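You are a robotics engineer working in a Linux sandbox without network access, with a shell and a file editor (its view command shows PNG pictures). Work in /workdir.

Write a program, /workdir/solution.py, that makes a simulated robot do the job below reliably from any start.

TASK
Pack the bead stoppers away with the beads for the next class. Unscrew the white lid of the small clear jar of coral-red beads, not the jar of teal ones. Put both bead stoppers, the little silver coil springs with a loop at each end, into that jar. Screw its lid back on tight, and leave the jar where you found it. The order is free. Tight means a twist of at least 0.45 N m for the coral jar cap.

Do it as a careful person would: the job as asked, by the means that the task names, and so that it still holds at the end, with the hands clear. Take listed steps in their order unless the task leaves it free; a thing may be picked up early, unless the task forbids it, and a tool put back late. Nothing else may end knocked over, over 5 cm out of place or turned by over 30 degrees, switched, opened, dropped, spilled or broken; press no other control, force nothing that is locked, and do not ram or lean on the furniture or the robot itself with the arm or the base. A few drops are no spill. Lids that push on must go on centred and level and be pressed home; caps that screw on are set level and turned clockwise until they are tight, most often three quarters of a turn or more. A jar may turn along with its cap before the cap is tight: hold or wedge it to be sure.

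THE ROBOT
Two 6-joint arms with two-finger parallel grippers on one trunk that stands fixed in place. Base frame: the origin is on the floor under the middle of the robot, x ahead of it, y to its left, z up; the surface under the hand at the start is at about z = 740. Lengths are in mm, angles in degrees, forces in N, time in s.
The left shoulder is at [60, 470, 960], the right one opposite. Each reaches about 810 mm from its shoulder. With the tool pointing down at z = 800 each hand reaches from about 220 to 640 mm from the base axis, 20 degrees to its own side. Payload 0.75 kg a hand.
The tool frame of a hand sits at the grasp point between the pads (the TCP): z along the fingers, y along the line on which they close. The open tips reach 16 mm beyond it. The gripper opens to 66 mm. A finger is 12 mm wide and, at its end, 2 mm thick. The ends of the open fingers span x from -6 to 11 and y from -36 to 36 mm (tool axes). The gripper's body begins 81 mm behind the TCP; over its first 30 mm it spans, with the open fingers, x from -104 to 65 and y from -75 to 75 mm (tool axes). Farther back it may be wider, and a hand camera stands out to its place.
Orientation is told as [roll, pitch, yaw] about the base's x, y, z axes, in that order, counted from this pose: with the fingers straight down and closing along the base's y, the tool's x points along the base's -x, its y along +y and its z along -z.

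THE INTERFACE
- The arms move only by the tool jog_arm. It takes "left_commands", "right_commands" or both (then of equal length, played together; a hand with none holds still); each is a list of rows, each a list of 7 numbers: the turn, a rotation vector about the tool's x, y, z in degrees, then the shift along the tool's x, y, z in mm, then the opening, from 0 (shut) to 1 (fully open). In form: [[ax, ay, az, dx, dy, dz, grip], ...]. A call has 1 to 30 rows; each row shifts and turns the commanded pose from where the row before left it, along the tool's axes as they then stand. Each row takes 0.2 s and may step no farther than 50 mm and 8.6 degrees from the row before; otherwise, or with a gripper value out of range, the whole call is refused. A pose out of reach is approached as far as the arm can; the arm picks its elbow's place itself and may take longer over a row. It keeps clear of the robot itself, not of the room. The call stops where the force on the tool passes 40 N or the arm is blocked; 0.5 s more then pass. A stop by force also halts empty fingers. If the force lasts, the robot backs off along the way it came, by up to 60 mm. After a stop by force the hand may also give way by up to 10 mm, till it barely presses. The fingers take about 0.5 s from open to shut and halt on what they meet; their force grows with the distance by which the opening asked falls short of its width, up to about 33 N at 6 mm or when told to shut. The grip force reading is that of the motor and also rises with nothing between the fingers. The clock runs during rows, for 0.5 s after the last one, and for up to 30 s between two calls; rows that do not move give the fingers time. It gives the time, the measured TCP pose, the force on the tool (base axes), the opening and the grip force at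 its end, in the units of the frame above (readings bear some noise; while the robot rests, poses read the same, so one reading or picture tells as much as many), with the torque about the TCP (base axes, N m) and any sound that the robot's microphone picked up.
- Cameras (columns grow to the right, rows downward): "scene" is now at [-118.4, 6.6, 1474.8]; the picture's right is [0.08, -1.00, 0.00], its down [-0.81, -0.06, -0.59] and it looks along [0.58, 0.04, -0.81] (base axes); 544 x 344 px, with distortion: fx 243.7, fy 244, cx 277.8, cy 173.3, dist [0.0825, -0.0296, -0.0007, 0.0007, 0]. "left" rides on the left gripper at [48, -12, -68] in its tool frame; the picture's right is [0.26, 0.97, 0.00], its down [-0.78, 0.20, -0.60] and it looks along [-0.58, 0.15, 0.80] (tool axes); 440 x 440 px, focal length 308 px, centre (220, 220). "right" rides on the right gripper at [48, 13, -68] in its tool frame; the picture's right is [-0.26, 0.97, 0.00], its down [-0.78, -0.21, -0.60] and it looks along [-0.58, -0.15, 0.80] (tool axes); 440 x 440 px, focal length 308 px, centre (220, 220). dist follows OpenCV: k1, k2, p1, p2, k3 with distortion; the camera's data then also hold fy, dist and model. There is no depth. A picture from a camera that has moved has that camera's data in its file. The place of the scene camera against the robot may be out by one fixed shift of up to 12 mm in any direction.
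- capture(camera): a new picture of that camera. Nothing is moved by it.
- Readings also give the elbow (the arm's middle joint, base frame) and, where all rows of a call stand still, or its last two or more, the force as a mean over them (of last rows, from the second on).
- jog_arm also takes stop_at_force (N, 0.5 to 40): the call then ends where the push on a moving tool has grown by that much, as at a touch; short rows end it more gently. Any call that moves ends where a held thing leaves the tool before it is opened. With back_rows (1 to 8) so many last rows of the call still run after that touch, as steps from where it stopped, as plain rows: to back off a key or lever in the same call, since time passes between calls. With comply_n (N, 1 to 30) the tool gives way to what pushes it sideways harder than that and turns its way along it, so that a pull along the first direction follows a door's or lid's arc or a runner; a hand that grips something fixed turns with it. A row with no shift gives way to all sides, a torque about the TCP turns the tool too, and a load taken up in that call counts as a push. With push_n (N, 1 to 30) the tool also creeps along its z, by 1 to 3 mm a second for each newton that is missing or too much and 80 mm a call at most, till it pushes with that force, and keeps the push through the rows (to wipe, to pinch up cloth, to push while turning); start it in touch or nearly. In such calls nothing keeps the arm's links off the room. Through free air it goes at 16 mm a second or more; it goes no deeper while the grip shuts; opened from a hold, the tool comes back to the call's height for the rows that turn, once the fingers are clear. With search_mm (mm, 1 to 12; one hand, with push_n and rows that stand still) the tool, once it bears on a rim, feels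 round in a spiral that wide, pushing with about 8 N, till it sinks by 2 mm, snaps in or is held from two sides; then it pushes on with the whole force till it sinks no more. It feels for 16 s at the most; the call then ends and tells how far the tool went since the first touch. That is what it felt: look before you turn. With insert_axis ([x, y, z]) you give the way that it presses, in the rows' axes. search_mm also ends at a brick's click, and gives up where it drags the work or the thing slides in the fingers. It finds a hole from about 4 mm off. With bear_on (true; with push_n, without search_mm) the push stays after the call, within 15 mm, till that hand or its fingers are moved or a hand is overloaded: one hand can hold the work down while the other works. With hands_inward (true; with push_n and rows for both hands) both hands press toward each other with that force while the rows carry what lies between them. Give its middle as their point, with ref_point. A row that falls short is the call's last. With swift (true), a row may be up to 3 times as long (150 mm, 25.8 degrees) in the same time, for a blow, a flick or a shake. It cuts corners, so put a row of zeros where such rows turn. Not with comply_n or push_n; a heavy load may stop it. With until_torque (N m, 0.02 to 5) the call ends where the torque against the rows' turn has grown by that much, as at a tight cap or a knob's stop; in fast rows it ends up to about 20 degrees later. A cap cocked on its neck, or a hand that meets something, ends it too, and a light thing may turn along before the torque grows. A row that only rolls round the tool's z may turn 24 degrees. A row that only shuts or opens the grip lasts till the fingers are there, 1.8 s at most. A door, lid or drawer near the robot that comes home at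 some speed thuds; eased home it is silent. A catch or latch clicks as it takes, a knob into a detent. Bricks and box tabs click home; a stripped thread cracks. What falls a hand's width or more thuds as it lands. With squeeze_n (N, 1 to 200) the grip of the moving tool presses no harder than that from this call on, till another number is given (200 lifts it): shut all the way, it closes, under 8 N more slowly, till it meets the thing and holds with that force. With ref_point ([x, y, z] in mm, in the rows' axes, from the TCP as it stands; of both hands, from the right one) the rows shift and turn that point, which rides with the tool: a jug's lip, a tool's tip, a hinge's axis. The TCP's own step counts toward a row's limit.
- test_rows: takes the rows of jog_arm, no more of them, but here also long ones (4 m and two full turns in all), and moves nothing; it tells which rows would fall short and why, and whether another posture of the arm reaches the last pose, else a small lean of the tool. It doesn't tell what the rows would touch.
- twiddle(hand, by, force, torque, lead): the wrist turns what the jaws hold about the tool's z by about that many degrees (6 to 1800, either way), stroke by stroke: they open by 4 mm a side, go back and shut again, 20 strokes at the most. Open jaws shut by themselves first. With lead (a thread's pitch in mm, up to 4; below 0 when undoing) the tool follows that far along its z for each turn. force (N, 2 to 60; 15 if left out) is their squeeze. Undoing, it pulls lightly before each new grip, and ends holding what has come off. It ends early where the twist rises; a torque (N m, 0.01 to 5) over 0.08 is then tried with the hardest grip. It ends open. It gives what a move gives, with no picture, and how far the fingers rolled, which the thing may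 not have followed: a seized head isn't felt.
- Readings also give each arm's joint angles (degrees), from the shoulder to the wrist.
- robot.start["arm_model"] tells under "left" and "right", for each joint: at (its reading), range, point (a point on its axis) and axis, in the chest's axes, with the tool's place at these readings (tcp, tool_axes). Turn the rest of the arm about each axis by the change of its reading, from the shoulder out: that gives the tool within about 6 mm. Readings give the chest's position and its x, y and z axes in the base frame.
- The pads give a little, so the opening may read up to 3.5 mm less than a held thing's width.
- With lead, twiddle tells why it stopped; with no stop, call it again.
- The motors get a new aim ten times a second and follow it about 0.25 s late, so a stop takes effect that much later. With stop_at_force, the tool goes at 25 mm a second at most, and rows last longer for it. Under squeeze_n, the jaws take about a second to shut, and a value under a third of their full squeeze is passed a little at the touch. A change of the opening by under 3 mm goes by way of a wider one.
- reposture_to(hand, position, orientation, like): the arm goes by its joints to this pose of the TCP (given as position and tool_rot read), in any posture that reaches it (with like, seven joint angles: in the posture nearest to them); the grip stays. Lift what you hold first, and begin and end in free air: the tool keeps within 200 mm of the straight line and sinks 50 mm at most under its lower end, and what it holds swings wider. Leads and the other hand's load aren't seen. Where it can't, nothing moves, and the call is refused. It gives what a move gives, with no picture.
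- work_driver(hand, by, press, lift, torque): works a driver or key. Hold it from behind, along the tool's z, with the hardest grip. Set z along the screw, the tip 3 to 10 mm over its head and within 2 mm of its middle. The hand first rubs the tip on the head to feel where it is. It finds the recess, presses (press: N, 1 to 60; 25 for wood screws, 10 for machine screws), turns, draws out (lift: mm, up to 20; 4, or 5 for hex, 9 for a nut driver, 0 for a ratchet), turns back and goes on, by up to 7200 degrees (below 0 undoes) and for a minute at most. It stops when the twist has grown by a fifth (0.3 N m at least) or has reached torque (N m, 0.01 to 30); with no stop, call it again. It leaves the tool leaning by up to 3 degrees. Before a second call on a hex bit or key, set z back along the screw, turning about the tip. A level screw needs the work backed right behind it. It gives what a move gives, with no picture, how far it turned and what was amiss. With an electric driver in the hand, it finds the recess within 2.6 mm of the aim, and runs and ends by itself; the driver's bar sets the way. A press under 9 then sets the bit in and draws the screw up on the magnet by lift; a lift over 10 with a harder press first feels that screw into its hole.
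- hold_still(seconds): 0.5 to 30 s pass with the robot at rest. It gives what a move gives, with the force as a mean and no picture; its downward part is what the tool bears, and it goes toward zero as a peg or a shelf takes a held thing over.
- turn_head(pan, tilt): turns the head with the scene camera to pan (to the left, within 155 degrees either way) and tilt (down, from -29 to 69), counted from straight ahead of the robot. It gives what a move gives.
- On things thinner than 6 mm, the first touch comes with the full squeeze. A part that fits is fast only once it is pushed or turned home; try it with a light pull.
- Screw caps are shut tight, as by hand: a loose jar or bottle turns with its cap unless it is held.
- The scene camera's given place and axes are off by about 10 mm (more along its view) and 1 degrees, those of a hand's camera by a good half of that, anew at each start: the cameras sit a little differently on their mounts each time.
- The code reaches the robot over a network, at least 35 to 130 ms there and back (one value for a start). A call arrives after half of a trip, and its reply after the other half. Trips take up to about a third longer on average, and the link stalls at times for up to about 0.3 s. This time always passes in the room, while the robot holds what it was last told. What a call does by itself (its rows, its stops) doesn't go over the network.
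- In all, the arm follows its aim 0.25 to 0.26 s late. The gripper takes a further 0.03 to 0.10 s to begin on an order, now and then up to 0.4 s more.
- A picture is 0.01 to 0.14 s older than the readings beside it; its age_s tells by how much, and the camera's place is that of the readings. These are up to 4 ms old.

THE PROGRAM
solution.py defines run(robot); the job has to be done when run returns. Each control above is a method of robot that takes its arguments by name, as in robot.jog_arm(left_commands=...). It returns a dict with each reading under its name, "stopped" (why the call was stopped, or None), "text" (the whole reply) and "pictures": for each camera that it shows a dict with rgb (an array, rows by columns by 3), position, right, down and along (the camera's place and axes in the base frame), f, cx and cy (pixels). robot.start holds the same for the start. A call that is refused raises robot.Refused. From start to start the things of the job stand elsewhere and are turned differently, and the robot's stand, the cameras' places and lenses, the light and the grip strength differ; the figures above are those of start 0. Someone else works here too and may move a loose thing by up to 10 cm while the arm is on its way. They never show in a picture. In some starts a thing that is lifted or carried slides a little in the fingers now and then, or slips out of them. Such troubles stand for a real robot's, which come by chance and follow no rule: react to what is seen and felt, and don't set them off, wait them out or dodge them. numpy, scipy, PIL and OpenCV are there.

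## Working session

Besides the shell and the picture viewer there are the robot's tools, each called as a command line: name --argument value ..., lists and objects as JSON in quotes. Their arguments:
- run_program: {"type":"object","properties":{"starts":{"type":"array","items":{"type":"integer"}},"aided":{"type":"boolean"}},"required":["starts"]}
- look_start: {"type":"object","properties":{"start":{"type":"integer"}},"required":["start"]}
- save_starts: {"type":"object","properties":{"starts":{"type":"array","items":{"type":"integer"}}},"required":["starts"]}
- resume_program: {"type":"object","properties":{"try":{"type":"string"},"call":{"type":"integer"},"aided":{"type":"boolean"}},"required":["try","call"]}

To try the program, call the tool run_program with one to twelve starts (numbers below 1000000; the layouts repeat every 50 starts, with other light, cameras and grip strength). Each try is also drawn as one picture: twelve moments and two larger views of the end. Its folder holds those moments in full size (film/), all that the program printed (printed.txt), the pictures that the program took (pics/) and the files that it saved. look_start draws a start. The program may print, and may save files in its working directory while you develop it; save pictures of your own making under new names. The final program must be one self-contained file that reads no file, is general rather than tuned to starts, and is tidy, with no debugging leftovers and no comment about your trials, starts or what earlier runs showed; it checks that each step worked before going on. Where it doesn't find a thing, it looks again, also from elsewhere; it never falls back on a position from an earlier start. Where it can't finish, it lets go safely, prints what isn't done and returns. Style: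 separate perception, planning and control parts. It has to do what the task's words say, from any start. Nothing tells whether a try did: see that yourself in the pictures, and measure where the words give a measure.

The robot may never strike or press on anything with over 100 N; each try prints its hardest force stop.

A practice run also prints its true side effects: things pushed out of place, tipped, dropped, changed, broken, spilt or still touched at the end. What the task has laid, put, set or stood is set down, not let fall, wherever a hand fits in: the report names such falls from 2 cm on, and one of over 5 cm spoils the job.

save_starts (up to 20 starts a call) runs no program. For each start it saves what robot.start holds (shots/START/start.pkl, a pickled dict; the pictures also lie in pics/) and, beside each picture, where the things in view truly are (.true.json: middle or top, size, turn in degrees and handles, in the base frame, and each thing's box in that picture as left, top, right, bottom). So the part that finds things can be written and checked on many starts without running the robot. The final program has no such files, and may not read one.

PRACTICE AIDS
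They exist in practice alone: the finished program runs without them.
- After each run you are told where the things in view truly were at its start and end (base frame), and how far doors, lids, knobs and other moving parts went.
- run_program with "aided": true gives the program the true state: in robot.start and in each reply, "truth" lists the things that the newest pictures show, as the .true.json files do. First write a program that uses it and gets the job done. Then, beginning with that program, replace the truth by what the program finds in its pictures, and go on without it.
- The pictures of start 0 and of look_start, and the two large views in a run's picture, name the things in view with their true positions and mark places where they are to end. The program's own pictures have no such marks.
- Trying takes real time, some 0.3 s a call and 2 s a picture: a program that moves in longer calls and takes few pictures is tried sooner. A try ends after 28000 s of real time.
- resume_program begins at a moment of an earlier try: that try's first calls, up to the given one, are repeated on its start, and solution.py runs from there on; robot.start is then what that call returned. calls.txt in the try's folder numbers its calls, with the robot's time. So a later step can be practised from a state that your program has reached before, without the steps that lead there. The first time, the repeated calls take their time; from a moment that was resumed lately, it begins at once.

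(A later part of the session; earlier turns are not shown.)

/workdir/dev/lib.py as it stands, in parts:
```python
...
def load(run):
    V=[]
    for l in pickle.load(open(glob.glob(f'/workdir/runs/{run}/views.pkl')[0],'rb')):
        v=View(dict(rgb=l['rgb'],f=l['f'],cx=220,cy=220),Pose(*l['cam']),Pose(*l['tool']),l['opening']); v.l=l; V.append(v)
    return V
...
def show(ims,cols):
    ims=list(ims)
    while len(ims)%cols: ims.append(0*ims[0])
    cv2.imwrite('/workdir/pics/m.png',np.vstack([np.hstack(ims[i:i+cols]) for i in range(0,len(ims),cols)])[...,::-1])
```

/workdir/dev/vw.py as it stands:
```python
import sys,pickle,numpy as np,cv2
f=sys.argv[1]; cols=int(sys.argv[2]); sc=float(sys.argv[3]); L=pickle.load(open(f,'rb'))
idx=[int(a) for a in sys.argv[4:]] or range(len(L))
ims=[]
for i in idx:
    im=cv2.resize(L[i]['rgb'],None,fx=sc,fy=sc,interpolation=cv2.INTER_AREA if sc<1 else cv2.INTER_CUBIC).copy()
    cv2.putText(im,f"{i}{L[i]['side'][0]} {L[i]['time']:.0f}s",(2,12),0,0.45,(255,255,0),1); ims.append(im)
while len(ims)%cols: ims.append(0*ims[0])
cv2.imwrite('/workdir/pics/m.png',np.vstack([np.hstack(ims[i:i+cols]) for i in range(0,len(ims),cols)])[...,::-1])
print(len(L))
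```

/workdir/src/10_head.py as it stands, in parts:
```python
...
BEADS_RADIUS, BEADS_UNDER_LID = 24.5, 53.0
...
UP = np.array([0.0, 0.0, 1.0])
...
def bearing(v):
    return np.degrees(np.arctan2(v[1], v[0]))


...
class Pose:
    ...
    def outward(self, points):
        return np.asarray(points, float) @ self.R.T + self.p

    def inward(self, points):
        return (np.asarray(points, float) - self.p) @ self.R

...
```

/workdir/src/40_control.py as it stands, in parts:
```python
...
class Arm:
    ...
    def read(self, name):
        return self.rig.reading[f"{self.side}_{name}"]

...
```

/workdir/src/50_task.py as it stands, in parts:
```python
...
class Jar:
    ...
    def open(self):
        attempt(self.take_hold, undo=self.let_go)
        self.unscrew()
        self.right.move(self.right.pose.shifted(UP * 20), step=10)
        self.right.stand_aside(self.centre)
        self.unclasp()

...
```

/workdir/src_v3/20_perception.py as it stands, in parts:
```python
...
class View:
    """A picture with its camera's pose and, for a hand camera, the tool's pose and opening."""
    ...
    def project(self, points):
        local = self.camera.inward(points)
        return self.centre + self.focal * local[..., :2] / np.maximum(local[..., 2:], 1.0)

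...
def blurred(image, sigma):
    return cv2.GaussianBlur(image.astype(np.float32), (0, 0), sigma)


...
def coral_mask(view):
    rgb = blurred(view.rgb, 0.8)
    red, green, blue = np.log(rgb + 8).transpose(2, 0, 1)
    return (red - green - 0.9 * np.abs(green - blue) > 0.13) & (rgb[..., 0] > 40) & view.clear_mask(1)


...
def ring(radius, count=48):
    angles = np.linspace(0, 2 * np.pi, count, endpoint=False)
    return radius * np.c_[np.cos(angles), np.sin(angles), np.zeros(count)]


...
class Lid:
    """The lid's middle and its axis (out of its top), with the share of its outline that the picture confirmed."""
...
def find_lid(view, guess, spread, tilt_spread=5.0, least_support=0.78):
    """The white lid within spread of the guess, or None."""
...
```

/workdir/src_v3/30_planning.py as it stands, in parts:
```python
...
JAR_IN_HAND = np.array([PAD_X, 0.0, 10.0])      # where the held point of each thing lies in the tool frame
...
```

View /workdir/pics/m.png

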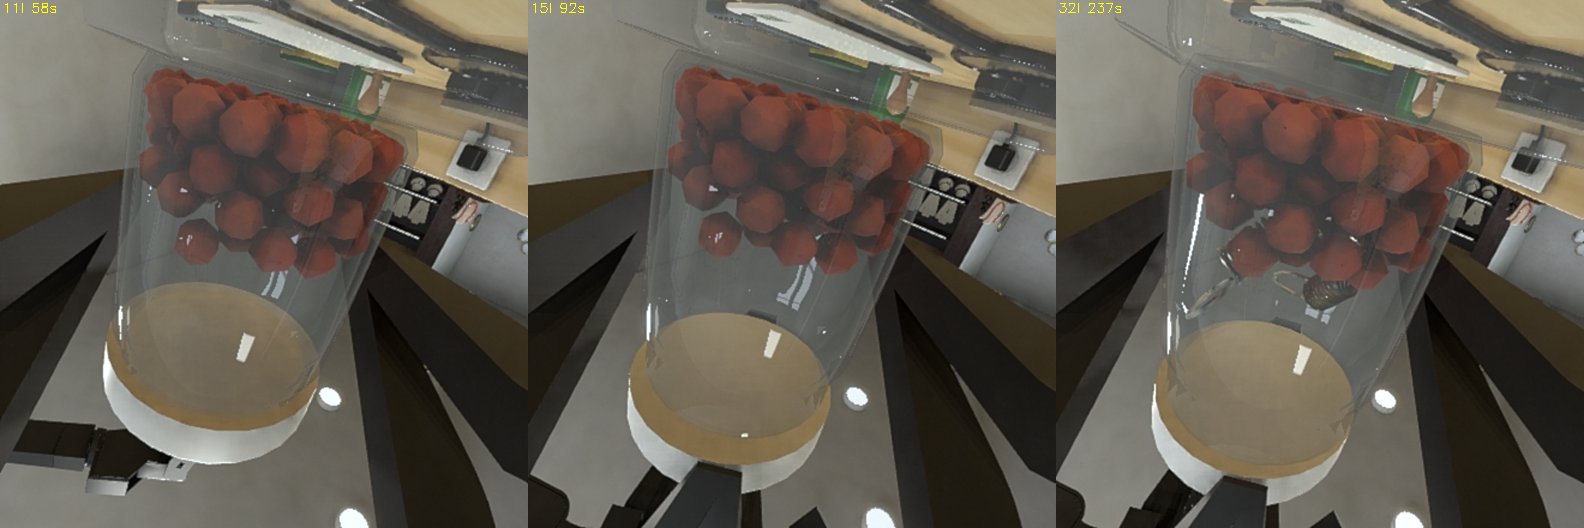

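```bash
cd /workdir/dev && cat > t_depth.py <<'E'
from lib import *
import os
def beads_in_hand(view, guess):
    mask = cv2.morphologyEx(coral_mask(view).astype(np.uint8), cv2.MORPH_OPEN, np.ones((7, 7), np.uint8))
    count, labels, stats, _ = cv2.connectedComponentsWithStats(mask)
    pixels = np.argwhere(labels == 1 + stats[1:, cv2.CC_STAT_AREA].argmax())[:, ::-1]
    down = bearing(view.project(guess - UP * 10) - view.project(guess))
    angles = np.radians(down + np.arange(-100, 101, 10))
    directions = np.array([np.cos(angles), np.sin(angles)])
    column = np.vstack([ring(BEADS_RADIUS) + UP * height for height in (-9, 7)])
    def misses(shift):
        return (view.project(column + guess + shift) @ directions).max(0) - (pixels @ directions).max(0)
    fit = least_squares(misses, [0, 0, 0], loss="soft_l1", f_scale=5)
    return view.tool.inward(guess + fit.x), np.median(np.abs(fit.fun))
for d in sorted(glob.glob('/workdir/runs/0[12][1678]_start*')):
    run=os.path.basename(d)
    if not os.path.exists(d+'/views.pkl'): continue
    V=load(run); H=[i for i,v in enumerate(V) if v.l['side']=='left' and 48<v.opening<56]
    if len(H)<5: continue
    gap=[k for k in range(1,len(H)) if V[H[k]].l['time']-V[H[k-1]].l['time']>70]
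    if not gap: continue
    k=gap[0]; a,b,c,e=V[H[0]],V[H[k-1]],V[H[k]],V[H[-1]]
    def lid(v):
        g=Lid(v.tool.outward(JAR_IN_HAND)+UP*40); l=find_lid(v,g,12,3,0.6); return l and v.tool.inward(l.centre)
    B=[beads_in_hand(v,v.tool.outward(JAR_IN_HAND)-UP*13) for v in (a,b,c,e)]
    la,le=lid(a),lid(e)
    print(run,'beads0',B[0][0],f'{B[0][1]:.1f}','unscrewed',B[1][0]-B[0][0],'reclasp',B[2][0]-B[0][0],'end',B[3][0]-B[0][0],'lid',None if la is None or le is None else le-la)
E
python3 t_depth.py
```

```text
011_start1 beads0 [19.5 -0.3  6.8] 0.6 unscrewed [ 0.2 -0.   0.3] reclasp [-0.7 -0.   0.6] end [-0.9 -0.   0.6] lid [-1.1 -0.3  1. ]
011_start2 beads0 [-86.3 143.8 284.1] 2.0 unscrewed [  58.5  -84.7 -165.6] reclasp [-7.1 13.7 20.8] end [  10.1 -108.4 -179.2] lid [ 0.9 -0.3 -0.6]
016_start10 beads0 [19.7 -0.1 10.4] 0.8 unscrewed [ 0.1 -0.1  0.7] reclasp [ 0.9 -0.1 -0.5] end [ 0.8 -0.3 -0.6] lid [ 0.4 -0.1  0.8]
016_start11 beads0 [21.1  0.  11.5] 1.9 unscrewed [-0.   0.  -0.2] reclasp [-0.7 -0.1  1.3] end [-0.8 -0.5  1. ] lid [-1.1  0.6  1.7]
016_start12 beads0 [19.4  0.  11.5] 1.3 unscrewed [ 0.3 -0.  -1. ] reclasp [ 1.3 -0.1  0.6] end [ 1.2 -0.2  0.9] lid [0.8 0.2 2.1]
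016_start13 beads0 [18.2 -0.  12.4] 1.1 unscrewed [ 0.1 -0.   0.1] reclasp [ 1.4  0.  -0.7] end [ 1.3 -0.1 -0.4] lid [1.  0.1 0.3]
016_start14 beads0 [19.9  0.1 11.7] 1.8 unscrewed [ 0.1 -0.  -1.4] reclasp [-1.  -0.2  0.4] end [-1.1 -0.3  0.9] lid [-1.3  0.1 -0.1]
016_start15 beads0 [ 11.8 -12.6  78. ] 2.0 unscrewed [  4.1   6.7 -32.6] reclasp [  6.8  12.7 -65.1] end [  3.1   7.  -32.9] lid [-0.9 -0.1 -0.1]
016_start16 beads0 [19.8  0.1 11.7] 1.2 unscrewed [ 0.2 -0.  -1. ] reclasp [0.5 0.  1. ] end [ 0.5 -0.3  0.8] lid [ 0.4 -0.2  0.6]
016_start17 beads0 [20.7  0.2 10.8] 1.1 unscrewed [ 0.1 -0.1 -0.3] reclasp [-1.1 -0.2  0.5] end [-1.1 -0.5  0.6] lid [-1.4  0.5  2.1]
016_start18 beads0 [20.8 -0.1 11.5] 1.8 unscrewed [ 0.1 -0.  -0.1] reclasp [-0.8 -0.1  0.5] end [-0.8 -0.3  0.2] lid [-1.   0.1  1.2]
016_start19 beads0 [19.9 -0.1 11.8] 1.3 unscrewed [ 0. -0.  0.] reclasp [-0.   0.  -0.1] end [-0.1 -0.1  0.3] lid [-0.5 -0.2  0.3]
016_start20 beads0 [20.4 -0.1 10.4] 0.8 unscrewed [ 0.2 -0.   0.2] reclasp [-12.6  -6.3  31.3] end [-1.  -0.  -0.8] lid [-1.1 -0.2 -0.8]
016_start21 beads0 [20.6 -0.2 11.7] 1.6 unscrewed [-7.1 -7.6 34.9] reclasp [-10.7  -8.3  39.1] end [-11.   -8.8  38.8] lid [-2.2 -0.2  2.3]
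017_start14 beads0 [20.1 -0.  11.4] 1.6 unscrewed [-0.   0.1 -0.6] reclasp [ 0.4  0.1 -0.1] end [ 0.4 -0.1  0.2] lid [-0.  -0.1  0.1]
017_start16 beads0 [18.7  0.  12.1] 1.2 unscrewed [-0.1  0.   0.9] reclasp [ 0.5 -0.1 -0. ] end [ 0.5 -0.1 -0.3] lid [0.  0.3 1.8]
017_start22 beads0 [18.7 -0.1 11.2] 1.1 unscrewed [0.1 0.  0.2] reclasp [1.6 0.  0.8] end [ 1.6 -0.2  0.8] lid [1.4 0.1 1.3]
017_start23 beads0 [20.   0.2 12.1] 1.7 unscrewed [ 0.  -0.  -0.1] reclasp [-0.3  0.   0.2] end [-0.4 -0.3  0. ] lid [-0.4 -0.1  0.8]
018_start24 beads0 [18.9 -0.1 11.2] 1.4 unscrewed [0.  0.  0.1] reclasp [ 0.5  0.1 -0.8] end [ 0.4 -0.  -0.6] lid [ 0.3 -0.2 -0.4]
018_start25 beads0 [20.5 -0.1  9.9] 1.3 unscrewed [ 0.1  0.  -0. ] reclasp [ 1.2 -0.1  0.4] end [ 1.1 -0.2  0.2] lid [ 1.  -0.   0.9]
018_start26 beads0 [17.7 -0.2 10. ] 1.3 unscrewed [ 0.4 -0.1 -1.6] reclasp [ 3.  -0.2  0.5] end [ 3.  -0.3  0.5] lid [ 2.6  0.6 -0. ]
018_start27 beads0 [20.5  0.1 11.5] 1.4 unscrewed [ 0.  -0.1 -0.1] reclasp [-0.8  0.  -0.7] end [-1.  -0.3 -1.4] lid [-1.4  0.1  2.2]
018_start28 beads0 [19.5 -0.1 10.5] 0.8 unscrewed [ 0.6 -0.2 -1.1] reclasp [ 0.  -0.1 -0.5] end [-0.  -0.3 -0.3] lid [-0.5  0.1  1.1]
018_start29 beads0 [19.8  0.  11.6] 1.1 unscrewed [0.  0.  0.1] reclasp [ 0.6  0.1 -0.3] end [ 0.5 -0.2 -0.4] lid [0.3 0.1 0.3]
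018_start31 beads0 [-22.2 -26.8 163.5] 1.3 unscrewed [  31.5   20.2 -116.8] reclasp [  32.    19.8 -113.9] end [  32.3   20.  -114.1] lid [0.2 0.2 0.5]
018_start32 beads0 [20.4 -0.2 11.3] 1.4 unscrewed [ 0.5 -0.2 -2.9] reclasp [-0.3  0.   0.4] end [-0.4 -0.2  0.3] lid [-0.9 -0.4  3. ]
018_start34 beads0 [20.  -0.2 11.9] 1.1 unscrewed [0. 0. 0.] reclasp [-0.9  0.1  0.1] end [-0.9 -0.1 -0.1] lid [-1.2 -0.5  0.7]
018_start36 beads0 [19.1 -0.1 11.7] 1.5 unscrewed [ 0.1  0.  -0.1] reclasp [ 0.7 -0.  -1.2] end [ 0.5 -0.  -1.2] lid [ 0.2 -0.  -0.7]
018_start37 beads0 [  2.6 -12.   80.6] 1.4 unscrewed [  8.    5.2 -30.8] reclasp [  6.9   5.1 -28.2] end [  6.1   4.4 -27.9] lid [-0.5 -0.   2.6]
021_start30 beads0 [18.6 -0.1 10. ] 0.6 unscrewed [-11.5  -6.7  32.2] reclasp [-8.3 -6.3 32.3] end [-8.9 -6.8 32.3] lid [ 1.3 -0.1  0.5]
021_start39 beads0 [20.5 -0.1 12.1] 1.2 unscrewed [-0. -0. -0.] reclasp [-0.2  0.1 -0.8] end [-0.2 -0.  -1. ] lid [-0.5 -0.1 -0.4]
021_start50 beads0 [20.5 -0.1 12.4] 1.6 unscrewed [0.  0.1 0.2] reclasp [-0.5  0.1 -0.3] end [-0.5  0.  -0.3] lid None
021_start51 beads0 [ 6.9 -5.7 52.7] 1.0 unscrewed [0.6 0.4 0.9] reclasp [-0.3 -0.2  0.6] end [-0.4 -0.1 -1.7] lid [-0.2  0.3  0.2]
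021_start52 beads0 [19.7 -0.1 10.4] 0.9 unscrewed [0.1 0.1 0.3] reclasp [0.8 0.  0.4] end [ 0.9 -0.1  0.6] lid [0.6 0.1 0.2]
021_start53 beads0 [20.4 -0.1 12.1] 1.8 unscrewed [-0.   0.  -0.1] reclasp [-0.8  0.  -0.3] end [-0.8 -0.1 -0.3] lid [-0.7 -0.2 -0.5]
021_start54 beads0 [19.1 -0.  11.5] 1.4 unscrewed [ 0.7 -0.2 -4.5] reclasp [ 0.4 -0.2 -0.2] end [ 0.4 -0.2 -0.2] lid [-0.1 -0.6  0.7]
021_start55 beads0 [19.  -0.1 12.6] 1.4 unscrewed [-0.  0. -0.] reclasp [ 2.1  0.2 -0.6] end [ 1.9 -0.  -1.1] lid [ 1.6 -0.  -0.8]
021_start56 beads0 [19.6 -0.  10.9] 1.3 unscrewed [-0.   0.   0.1] reclasp [ 0.8 -0.1  0.4] end [ 0.7 -0.3  0.1] lid [0.5 0.3 0.8]
021_start57 beads0 [20.8  0.1 10.9] 1.1 unscrewed [-7.2 -7.5 38.1] reclasp [-7.6 -8.  28.5] end [-7.2 -7.9 28.8] lid [-11.2   1.    3.6]
021_start58 beads0 [19.  -0.  12.2] 1.5 unscrewed [-5.5 -7.3 34.2] reclasp [-5.2 -7.6 35.6] end [-5.3 -7.7 36.4] lid [ 0.4  0.  -0.3]
```

```bash
cd /workdir/dev && cat > t_depth2.py <<'E'
from lib import *
import os
ims=[]
for run in ('011_start2','016_start15','016_start21','018_start31','018_start37','021_start30','021_start51','021_start57'):
    V=load(run); H=[v for i,v in enumerate(V) if v.l['side']=='left' and 48<v.opening<56]
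    v=H[2]; m=coral_mask(v); im=v.rgb.astype(np.uint8).copy(); 
    ims.append(np.vstack([im[:300],np.dstack([m[:300]*255]*3).astype(np.uint8)]))
show([cv2.resize(i,None,fx=0.8,fy=0.8) for i in ims],4)
E
python3 t_depth2.py
```

```text
(no output)
```

View /workdir/pics/m.png

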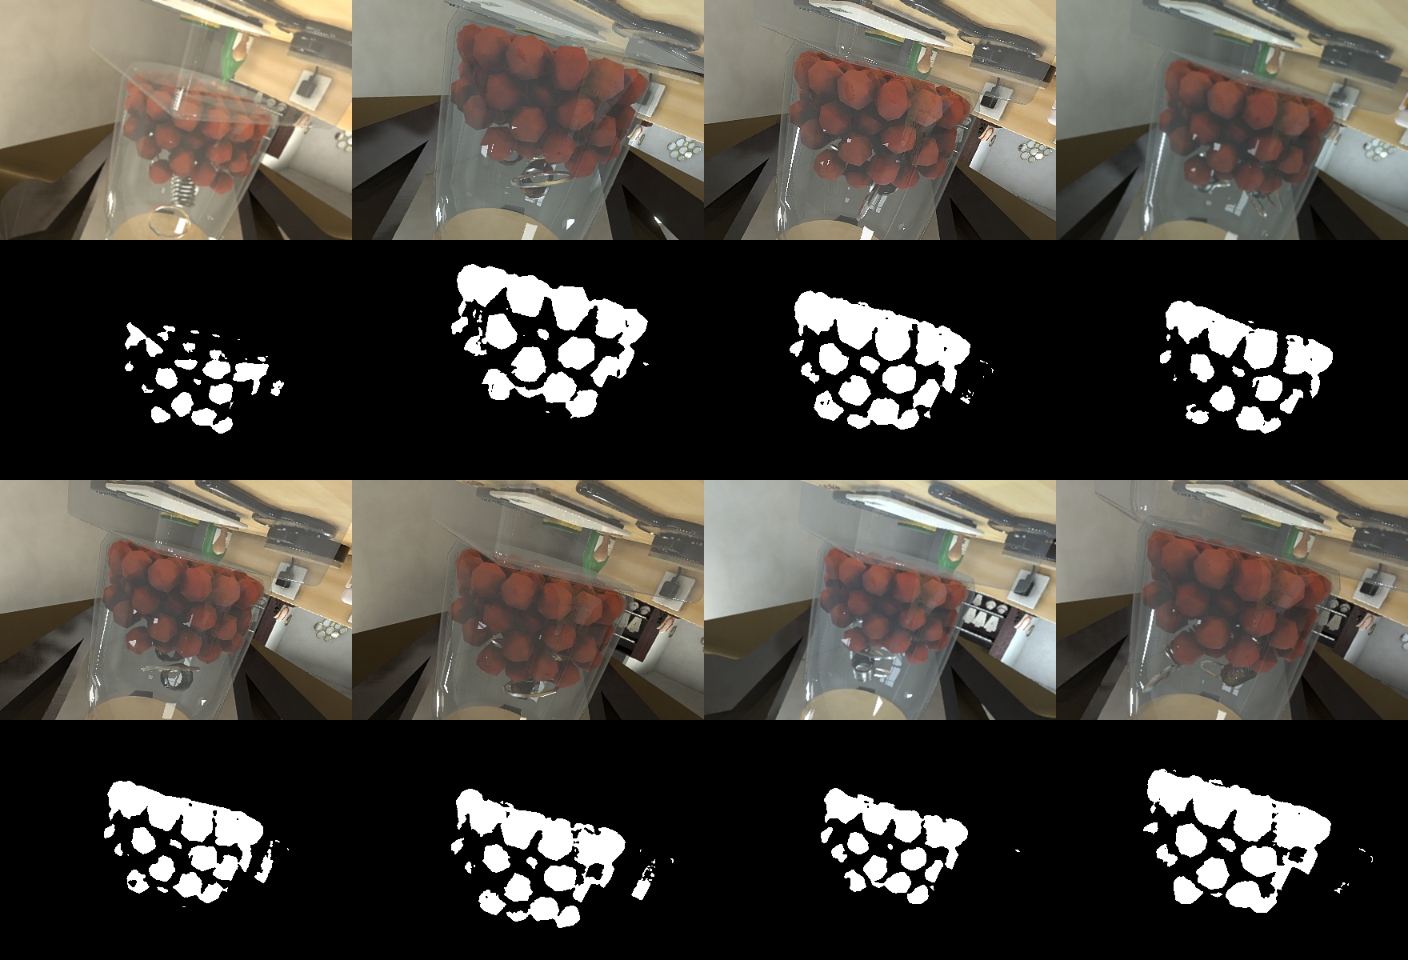

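```bash
cd /workdir/dev && python3 - <<'E'
s=open('t_depth.py').read()
s=s.replace("""    mask = cv2.morphologyEx(coral_mask(view).astype(np.uint8), cv2.MORPH_OPEN, np.ones((7, 7), np.uint8))
    count, labels, stats, _ = cv2.connectedComponentsWithStats(mask)
    pixels = np.argwhere(labels == 1 + stats[1:, cv2.CC_STAT_AREA].argmax())[:, ::-1]
""","""    hull = view.project(np.vstack([ring(BEADS_RADIUS+4) + guess + UP * height for height in (-17, 12)]))
    cover = cv2.fillConvexPoly(np.zeros(view.rgb.shape[:2], np.uint8), cv2.convexHull(hull.round().astype(np.int32)), 1) > 0
    mask = cv2.morphologyEx((coral_mask(view)&cover).astype(np.uint8), cv2.MORPH_OPEN, np.ones((9, 9), np.uint8))
    pixels = np.argwhere(mask)[:, ::-1]
""")
open('t_depth.py','w').write(s)
E
python3 t_depth.py
```

```text
011_start1 beads0 [19.4 -0.3  6.8] 0.6 unscrewed [ 0.2 -0.1  0.2] reclasp [-0.8  0.1  0.6] end [-0.9 -0.   0.5] lid [-1.1 -0.3  1. ]
011_start2 beads0 [16.4 -0.3  6.1] 1.5 unscrewed [ 0.5 -0.4 -0.3] reclasp [-0.1  0.7 -1.1] end [ 2.3 -0.1 -2.8] lid [ 0.9 -0.3 -0.6]
016_start10 beads0 [19.7 -0.1 10.5] 0.9 unscrewed [ 0.  -0.1  0.8] reclasp [ 0.9 -0.1 -0.5] end [ 0.8 -0.3 -0.5] lid [ 0.4 -0.1  0.8]
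016_start11 beads0 [21.1  0.1 11.5] 1.8 unscrewed [-0.   0.  -0.1] reclasp [-0.7 -0.1  1.3] end [-0.8 -0.5  1. ] lid [-1.1  0.6  1.7]
016_start12 beads0 [19.4  0.1 11.6] 1.2 unscrewed [ 0.3 -0.1 -1.2] reclasp [ 1.3 -0.1  0.6] end [ 1.1 -0.3  0.7] lid [0.8 0.2 2.1]
016_start13 beads0 [18.2 -0.  12.4] 1.1 unscrewed [ 0.1 -0.1 -0.1] reclasp [ 1.3  0.  -0.4] end [ 1.3 -0.1 -0.3] lid [1.  0.1 0.3]
016_start14 beads0 [19.9  0.1 11.9] 1.7 unscrewed [ 0.1 -0.1 -1.5] reclasp [-1.1 -0.3  0.3] end [-1.1 -0.5  0.4] lid [-1.3  0.1 -0.1]
016_start15 beads0 [19.4 -0.  12.7] 1.8 unscrewed [-0.   0.1  0.3] reclasp [-0.8  0.1  0.3] end [-0.8  0.3  0. ] lid [-0.9 -0.1 -0.1]
016_start16 beads0 [19.8  0.1 11.8] 1.3 unscrewed [ 0.2  0.  -1.4] reclasp [0.5 0.1 0.6] end [ 0.5 -0.2  0.9] lid [ 0.4 -0.2  0.6]
016_start17 beads0 [20.7  0.2 10.8] 1.1 unscrewed [ 0.  -0.1 -0. ] reclasp [-1.2 -0.2  0.4] end [-1.2 -0.5  0.4] lid [-1.4  0.5  2.1]
016_start18 beads0 [20.8 -0.  11.6] 1.8 unscrewed [ 0.1 -0.1 -0.3] reclasp [-0.8 -0.1  0.5] end [-0.8 -0.4  0.1] lid [-1.   0.1  1.2]
016_start19 beads0 [19.9 -0.2 11.7] 1.3 unscrewed [ 0.  -0.1 -0.1] reclasp [-0.   0.1  0. ] end [-0.1 -0.1  0.2] lid [-0.5 -0.2  0.3]
016_start20 beads0 [20.2  0.  10.2] 0.6 unscrewed [ 0.3 -0.1  0.4] reclasp [-0.8 -0.1 -0.7] end [-0.9 -0.1 -0.8] lid [-1.1 -0.2 -0.8]
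016_start21 beads0 [20.6 -0.1 11.8] 1.5 unscrewed [ 0.   0.  -0.9] reclasp [-1.9  0.   0.1] end [-1.9 -0.2 -0.1] lid [-2.2 -0.2  2.3]
017_start14 beads0 [20.1  0.1 11.6] 1.6 unscrewed [-0.   0.1 -0.6] reclasp [ 0.4  0.  -0.1] end [ 0.3 -0.1  0. ] lid [-0.  -0.1  0.1]
017_start16 beads0 [18.7  0.  12.1] 1.0 unscrewed [-0.1 -0.   0.6] reclasp [ 0.5 -0.2 -0. ] end [ 0.5 -0.2 -0.2] lid [0.  0.3 1.8]
017_start22 beads0 [18.7 -0.1 11.3] 1.1 unscrewed [0.  0.  0.1] reclasp [ 1.6 -0.1  0.4] end [ 1.6 -0.3  0.4] lid [1.4 0.1 1.3]
017_start23 beads0 [20.   0.2 12.1] 1.8 unscrewed [ 0. -0. -0.] reclasp [-0.4  0.   0.2] end [-0.5 -0.3 -0.1] lid [-0.4 -0.1  0.8]
018_start24 beads0 [18.9 -0.1 11.2] 1.4 unscrewed [-0.  0.  0.] reclasp [ 0.5  0.  -0.7] end [ 0.4 -0.1 -0.7] lid [ 0.3 -0.2 -0.4]
018_start25 beads0 [20.4 -0.1 10.1] 1.4 unscrewed [ 0.1  0.  -0. ] reclasp [ 1.1 -0.2  0.2] end [ 1.1 -0.3  0.1] lid [ 1.  -0.   0.9]
018_start26 beads0 [17.7 -0.2  9.9] 1.2 unscrewed [ 0.4 -0.  -1.4] reclasp [ 3.  -0.2  0.6] end [ 2.9 -0.4  0.6] lid [ 2.6  0.6 -0. ]
018_start27 beads0 [20.5  0.1 11.4] 1.2 unscrewed [ 0.  -0.  -0.1] reclasp [-0.8  0.  -0.6] end [-1.  -0.3 -1.2] lid [-1.4  0.1  2.2]
018_start28 beads0 [19.5 -0.1 10.4] 0.7 unscrewed [ 0.6 -0.2 -1. ] reclasp [ 0.  -0.1 -0.2] end [-0.1 -0.3  0.3] lid [-0.5  0.1  1.1]
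018_start29 beads0 [19.8  0.1 11.8] 1.1 unscrewed [ 0. -0.  0.] reclasp [ 0.6 -0.  -0.5] end [ 0.4 -0.2 -0.5] lid [0.3 0.1 0.3]
018_start31 beads0 [18.9  0.  12. ] 1.1 unscrewed [ 0.3 -0.1 -0.9] reclasp [ 0.9 -0.2 -0.4] end [ 0.9 -0.2 -0.4] lid [0.2 0.2 0.5]
018_start32 beads0 [20.4 -0.1 11.6] 1.1 unscrewed [ 0.5 -0.2 -3.1] reclasp [-0.3 -0.1  0.2] end [-0.4 -0.4 -0.5] lid [-0.9 -0.4  3. ]
018_start34 beads0 [20.  -0.2 11.9] 1.1 unscrewed [-0.  -0.   0.2] reclasp [-0.9  0.1 -0.1] end [-0.9 -0.1 -0.1] lid [-1.2 -0.5  0.7]
018_start36 beads0 [19.1 -0.1 11.7] 1.5 unscrewed [ 0.1  0.  -0.1] reclasp [ 0.6 -0.  -1.1] end [ 0.5 -0.  -1.1] lid [ 0.2 -0.  -0.7]
018_start37 beads0 [19.3 -0.  11.7] 0.9 unscrewed [ 0.3 -0.1 -0.8] reclasp [-0.  -0.   0.7] end [-0.1 -0.2  0.2] lid [-0.5 -0.   2.6]
021_start30 beads0 [18.5 -0.1  9.9] 0.6 unscrewed [0.1 0.  0.2] reclasp [2.  0.1 0.5] end [ 1.9 -0.1  0. ] lid [ 1.3 -0.1  0.5]
021_start39 beads0 [20.5 -0.1 12. ] 1.2 unscrewed [-0.  -0.1 -0. ] reclasp [-0.2  0.1 -0.6] end [-0.2 -0.  -0.9] lid [-0.5 -0.1 -0.4]
021_start50 beads0 [20.5 -0.1 12.4] 1.6 unscrewed [0.  0.1 0.2] reclasp [-0.5  0.1 -0.3] end [-0.5  0.  -0.3] lid None
021_start51 beads0 [18.8 -0.2 10.4] 0.7 unscrewed [0.1 0.1 0.7] reclasp [0.2 0.1 0.3] end [-0.1 -0.  -1. ] lid [-0.2  0.3  0.2]
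021_start52 beads0 [19.7 -0.1 10.6] 1.0 unscrewed [0.2 0.1 0.2] reclasp [0.9 0.  0.1] end [ 0.9 -0.2  0. ] lid [0.6 0.1 0.2]
021_start53 beads0 [20.5 -0.1 12.3] 1.8 unscrewed [-0.  -0.  -0.2] reclasp [-0.9 -0.1 -0.5] end [-0.9 -0.2 -0.4] lid [-0.7 -0.2 -0.5]
021_start54 beads0 [19.  -0.  11.4] 1.3 unscrewed [ 0.7 -0.2 -4.4] reclasp [ 0.4 -0.2 -0.2] end [ 0.4 -0.2 -0.1] lid [-0.1 -0.6  0.7]
021_start55 beads0 [18.9 -0.  13. ] 1.5 unscrewed [ 0.   0.  -0.3] reclasp [ 2.1  0.1 -1.1] end [ 1.9 -0.  -1.3] lid [ 1.6 -0.  -0.8]
021_start56 beads0 [19.5  0.  11. ] 1.3 unscrewed [-0.  0. -0.] reclasp [ 0.7 -0.2  0.4] end [ 0.7 -0.3  0.1] lid [0.5 0.3 0.8]
021_start57 beads0 [20.8  0.1 10.9] 1.1 unscrewed [-0.1 -0.1  1.1] reclasp [ 0.2 -0.  -5.1] end [ 0.3 -0.1 -5.2] lid [-11.2   1.    3.6]
021_start58 beads0 [19.  -0.  12.1] 1.6 unscrewed [-0.  -0.  -0.6] reclasp [ 0.3 -0.  -0.4] end [0.3 0.  0.1] lid [ 0.4  0.  -0.3]
```

```bash
cd /workdir && grep -v settle runs/021_start50/trace.txt | cut -c1-200 | grep -E 'lid_over|lid_in|RAISED|hold_|see_lid'; for r in runs/021_start* runs/018_start*; do echo $r $(grep -oE 'lid_over_seat.*op' $r/trace.txt | grep -oE 's0\.[1-9][0-9]|s1\.00|None' | tr '\n' ' '); done
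```

```text
19 see_lid lid[ 354.5 -144.7  876.3] ax[-1.6 -1.9] s0.98 op 65.9/66.1 v3  
33 see_lid lid[ 348.2 -150.6  875. ] ax[-0.3 -1.3] s0.98 op 65.9/66.1 v5  
35 see_lid lid[ 348.  -152.2  876.1] ax[-0.   0.4] s0.96 op 65.9/66.1 v6  
46 see_lid lid[ 354.9 -144.1  877.7] ax[ 0. -0.] s0.98 op 65.9/66.1 v8  
50 see_lid lid[ 353.8 -145.3  878.8] ax[0.4 0.1] s0.92 op 65.9/66.1 v9  
55 see_lid lid[ 353.1 -146.   878.4] ax[-0.1  0. ] s0.79 op 65.9/66.1 v10  
57 see_lid lid[ 353.5 -146.   879.6] ax[-0.2  0. ] s0.79 op 52.2/66.1 v12  
57 hold_closed  op 52.2/66.1 v12  ead jar[350, -150, 837]y-90t0 jar cap[350, -150, 871]y-90t0
64 see_lid lid[ 349.9 -154.2  871.3] ax[ 1.1 -0.2] s0.92 op 52.2/66.1 v13  
68 see_lid lid[ 350.7 -156.1  872.6] ax[0.9 0.9] s0.93 op 52.2/66.1 v14  
72 see_lid lid[ 350.8 -155.9  873.1] ax[0.7 1.2] s1.00 op 52.2/66.1 v15  
90 lid_over_seat lid[ 353.2 -147.   893.7] ax[-0.   0.2] s0.00 lid[ 352.5 -147.8  896.4] ax[0.6 0.9] s0.84 op 52.1/59.4 v16  ead jar[350, -151, 838]y-90t1 jar cap[349, -152, 887]y-126t1
217 hold_open  op 52.0/59.4 v30  
220 lid_in_hand lid[ 0.9 -0.1  8.5] ax[0.4 0.3] s0.97 op 52.0/59.4 v31  ead jar[350, -152, 838]y-90t0 jar cap[352, -150, 904]y-126t2 stopper[348, -156, 835]y-67t23 stopper[353, -148, 839]y-53t50
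222 lid_over_seat lid[ 352.8 -147.9  890.7] ax[-0.2  0.2] s0.00 lid[ 353.9 -148.6  896.6] ax[-1.  -0.4] s0.78 op 52.0/59.4 v32  ead jar[350, -152, 838]y-90t0 jar cap[351, -153, 887]y-126t1 stopper[348
227 lid_over_seat lid[ 352.7 -147.9  890.7] ax[-0.2  0.2] s0.00 None op 52.0/59.4 v34  ead jar[350, -152, 838]y-90t0 jar cap[350, -152, 881]y-126t1 stopper[348, -157, 835]y-67t23 stopper[353, -148, 83
227 line_up_lid RAISED the left camera doesn't find the lid over the jar v34 ead jar[350, -152, 838]y-90t0 jar cap[350, -152, 881]y-126t1 stopper[348, -157, 835]y-67t23 stopper[353, -148, 839]y-53t51
runs/021_start30 s0.91 s0.91 s0.83 s0.78 s0.77
runs/021_start38 s0.84
runs/021_start39 s0.88 s0.89 s0.87 s0.93
runs/021_start50 s0.84 s0.78 None
runs/021_start51 s0.86 s0.87 s0.87 s0.84 s0.88
runs/021_start52 s0.86 s0.86 s0.84 s0.82 s0.96
runs/021_start53 s0.86 s0.84 s0.81 s0.96
runs/021_start54 s0.89 s0.86 s0.82 s0.82 s0.90
runs/021_start55 s0.87 s0.86 s0.87 s0.83 s0.91
runs/021_start56 s0.87 s0.84 s0.83 s0.84 s0.91
runs/021_start57 s0.90 s0.86 s0.84 s0.80 s0.82 s0.82 s0.82 s0.81 s0.78 s0.84 s0.86 s0.79 s0.79 s0.82 s0.86 s0.78 s0.83
runs/021_start58 s0.81 s0.83 s0.86 s0.79 s0.93
runs/018_start24 s0.87 s0.88 s0.86 s0.83 s0.92
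runs/018_start25 s0.88 s0.84 s0.83 s0.83 s0.98
runs/018_start26 s0.83 s0.86 s0.86 s0.83 s0.87
runs/018_start27 s0.90 s0.88 s0.81 s0.89
runs/018_start28 s0.88 s0.84 s0.84 s0.83 s0.89
runs/018_start29 s0.84 s0.87 s0.84 s0.76 s0.86
runs/018_start30 s0.92
runs/018_start31 s0.87 s0.82 s0.86 s0.76 s0.81
runs/018_start32 s0.88 s0.88 s0.86 s0.81 s0.88
runs/018_start34 s0.89 s0.89 s0.84 s0.94
runs/018_start36 s0.86 s0.83 s0.73 s0.84
runs/018_start37 s0.84 s0.87 s0.83 s0.83 s0.79 s0.83
```

```bash
cd /workdir/dev && python3 vw.py ../runs/021_start50/views.pkl 3 1.2 10 11 12 16 32 34
```

```text
36
```

View /workdir/pics/m.png

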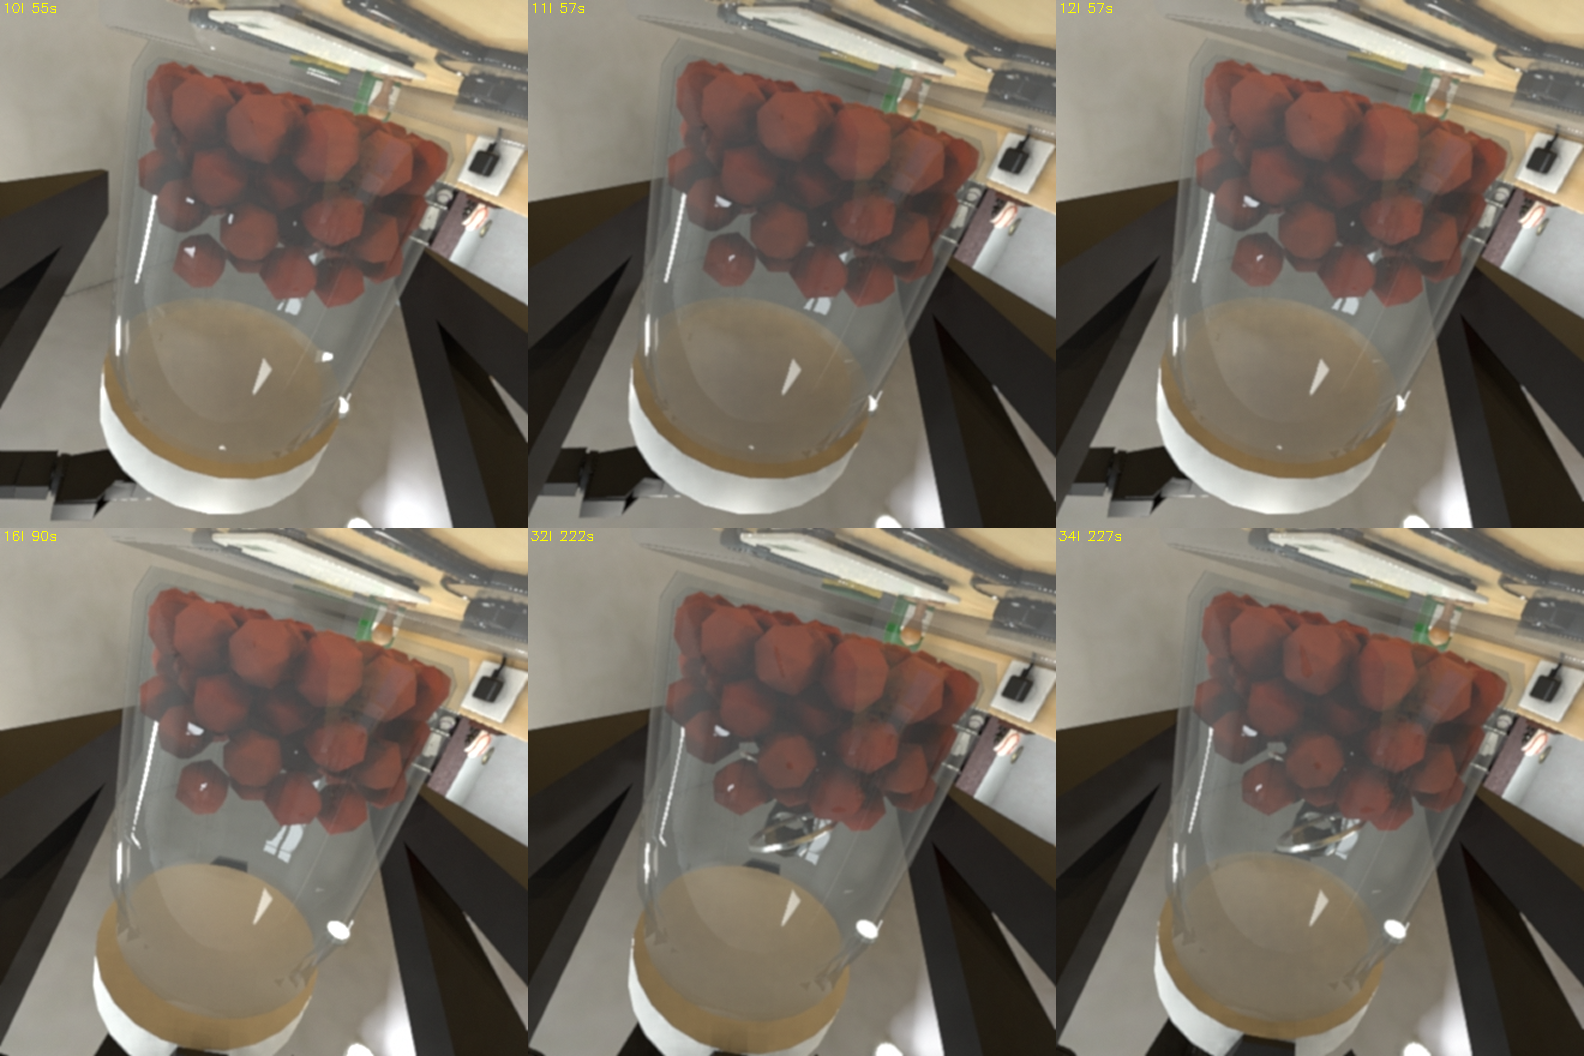

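```bash
cd /workdir/dev && cat > t_side.py <<'E'
from lib import *
import os,re,lib
from multiprocessing import Pool
def cases():
    out=[]
    for d in sorted(glob.glob('/workdir/runs/0[12][1678]_start*')):
        run=os.path.basename(d)
        if run<'016' or not os.path.exists(d+'/views.pkl'): continue
        V=load(run)
        for line in open(d+'/trace.txt'):
            m=re.match(r'\d+ (lid_over_seat|see_lid) lid\[([^\]]*)\].*? v(\d+)',line)
            if not m: continue
            v=V[int(m[3])]
            if v.l['side']!='left' or v.tool.R[2,2]<-0.4: continue
            out.append((run,int(m[3]),m[1],np.array(m[2].split(),float),v))
    return out
def job(a):
    (run,i,kind,g,v),gain=a
    grey=v.rgb.mean(2,keepdims=True); w=View(dict(rgb=v.rgb,f=v.focal[0],cx=220,cy=220),v.camera,v.tool,v.opening)
    if gain>1:
        ch=blurred(v.rgb-grey,0.8); w.rgb=v.rgb+(gain-1)*ch
        _sm=lib.edge_maps
    l=find_lid(w,Lid(g+[1,-1,1]),12,3 if kind=='lid_over_seat' else 5,0.5)
    return None if l is None else (l.centre,l.axis,l.support)
if __name__=='__main__':
    C=cases(); print(len(C)); R={}
    with Pool(8) as p:
        for gain in (1,2,3): R[gain]=p.map(job,[(c,gain) for c in C])
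    for kind in ('see_lid','lid_over_seat'):
        for gain in R:
            s=np.array([r[2] if r else 0 for r,c in zip(R[gain],C) if c[2]==kind])
            d=np.array([c[4].tool.R.T@(r[0]-r1[0]) for r,r1,c in zip(R[gain],R[1],C) if c[2]==kind and r and r1])
            print(kind,gain,'support pct',(100*np.percentile(s,[0,1,5,25,50])).round(),'shift mean',d.mean(0).round(2),'sd',d.std(0).round(2),'max',np.abs(d).max(0))
    for k,c in enumerate(C):
        if min((R[g][k] or [0,0,0])[2] for g in R)<0.76: print(c[:3],[round((R[g][k] or [0,0,0])[2],2) for g in R])
E
nproc; time python3 t_side.py
```

```text
2
402
see_lid 1 support pct [69. 76. 90. 94. 97.] shift mean [0. 0. 0.] sd [0. 0. 0.] max [0. 0. 0.]
see_lid 2 support pct [ 0. 89. 91. 94. 97.] shift mean [-0. -0.  0.] sd [0.1 0.2 0.5] max [1.2 2.2 7.5]
see_lid 3 support pct [ 0. 89. 92. 96. 98.] shift mean [-0.  0. -0.] sd [0. 0. 0.] max [0.2 0.  0.1]
lid_over_seat 1 support pct [58. 72. 77. 83. 86.] shift mean [0. 0. 0.] sd [0. 0. 0.] max [0. 0. 0.]
lid_over_seat 2 support pct [74. 77. 80. 84. 86.] shift mean [ 0. -0. -0.] sd [0.1 0.  0.1] max [1.8 0.3 1. ]
lid_over_seat 3 support pct [77. 78. 81. 84. 87.] shift mean [ 0. -0. -0.] sd [0.2 0.1 0.3] max [2.1 1.  4.4]
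('016_start16', 8, 'see_lid') [np.float64(0.69), np.float64(0.7), 0]
('016_start16', 9, 'see_lid') [np.float64(0.72), 0, 0]
('016_start19', 33, 'lid_over_seat') [np.float64(0.72), np.float64(0.74), np.float64(0.78)]
('016_start19', 35, 'lid_over_seat') [np.float64(0.74), np.float64(0.79), np.float64(0.78)]
('018_start29', 33, 'lid_over_seat') [np.float64(0.74), np.float64(0.8), np.float64(0.81)]
('018_start31', 36, 'lid_over_seat') [np.float64(0.76), np.float64(0.84), np.float64(0.86)]
('018_start36', 37, 'lid_over_seat') [np.float64(0.73), np.float64(0.77), np.float64(0.77)]
('021_start30', 36, 'lid_over_seat') [np.float64(0.76), np.float64(0.82), np.float64(0.82)]
('021_start50', 12, 'see_lid') [np.float64(0.76), np.float64(0.9), np.float64(0.9)]
('021_start50', 34, 'lid_over_seat') [np.float64(0.58), np.float64(0.78), np.float64(0.88)]
('021_start57', 38, 'lid_over_seat') [np.float64(0.68), np.float64(0.74), np.float64(0.8)]
real	1m57.504s
user	3m41.779s
sys	0m7.239s
```

```bash
cd /workdir/dev && grep -v settle ../runs/016_start16/trace.txt | cut -c1-200 | head -24; python3 vw.py ../runs/016_start16/views.pkl 3 1.0 7 8 9
```

```text
0 note st[484.   69.  744.7] h0 s0.16 st[434.   -2.  744.7] h285 s0.12 op 65.9/65.9 v0  
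9 find lid[ 451.9 -197.2  871.7] ax[0. 0.] s0.98 op 65.9/65.9 v1  
18 see_lid lid[ 464.9 -187.1  874.2] ax[-0.5 -0.7] s0.99 op 65.9/65.9 v3  
18 go_beside lid[ 465.2 -186.7  874.7] ax[-0. -0.] s0.99 op 65.9/65.9 v3  
24 see_lid lid[ 454.  -203.9  867.5] ax[-1.3  2.7] s0.99 op 65.9/65.9 v4  
   twist -0.04 -0.1
30 see_lid lid[ 452.1 -200.4  868.4] ax[ 0.2 -0.2] s1.00 op 65.9/65.9 v5  
32 see_lid lid[ 452.5 -200.6  868.6] ax[ 0.  -0.6] s0.99 op 65.9/65.9 v6  
35 grip_lid lid[ 452.5 -200.6  868.6] ax[ 0.  -0.6] s0.99 op 65.9/58.8 v6  
43 shift  op 65.9/58.8 v6  
47 let_go_of_lid  op 65.9/65.9 v6  
59 see_lid lid[ 475.1 -211.8  872.6] ax[ 1.1 -6.3] s0.73 op 65.9/65.9 v8  
63 see_lid lid[ 474.3 -234.6  877.5] ax[-0.6  2.9] s0.72 op 65.9/65.9 v9  
67 mark_mouth  op 65.9/65.9 v9  
74 see_lid lid[ 455.4 -175.5  874.8] ax[-0.1 -0. ] s1.00 op 65.9/65.9 v11  
74 go_beside lid[ 455.5 -175.5  874.7] ax[-0. -0.] s1.00 op 65.9/65.9 v11  
80 see_lid lid[ 452.7 -178.3  874.6] ax[0.3 0.1] s0.98 op 65.9/65.9 v12  
89 see_lid lid[ 451.3 -179.2  874.9] ax[0.2 0.1] s0.94 op 65.9/65.9 v13  
100 clasp  op 52.7/65.9 v13  
100 see_lid lid[ 451.9 -178.8  875.5] ax[-0.2  0. ] s0.98 op 52.7/65.9 v14  
100 hold_closed  op 52.7/65.9 v14  ead jar[441, -189, 837]y-90t0 jar cap[441, -189, 870]y-90t0
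104 see_lid lid[ 443.7 -189.2  869.9] ax[ 0.2 -0. ] s0.96 op 52.7/65.9 v15  
111 see_lid lid[ 442.8 -191.2  871.5] ax[1.5 1. ] s0.98 op 52.7/65.9 v16  
116 see_lid lid[ 443.1 -191.1  873. ] ax[0.9 0.2] s0.99 op 52.7/65.9 v17  
51
```

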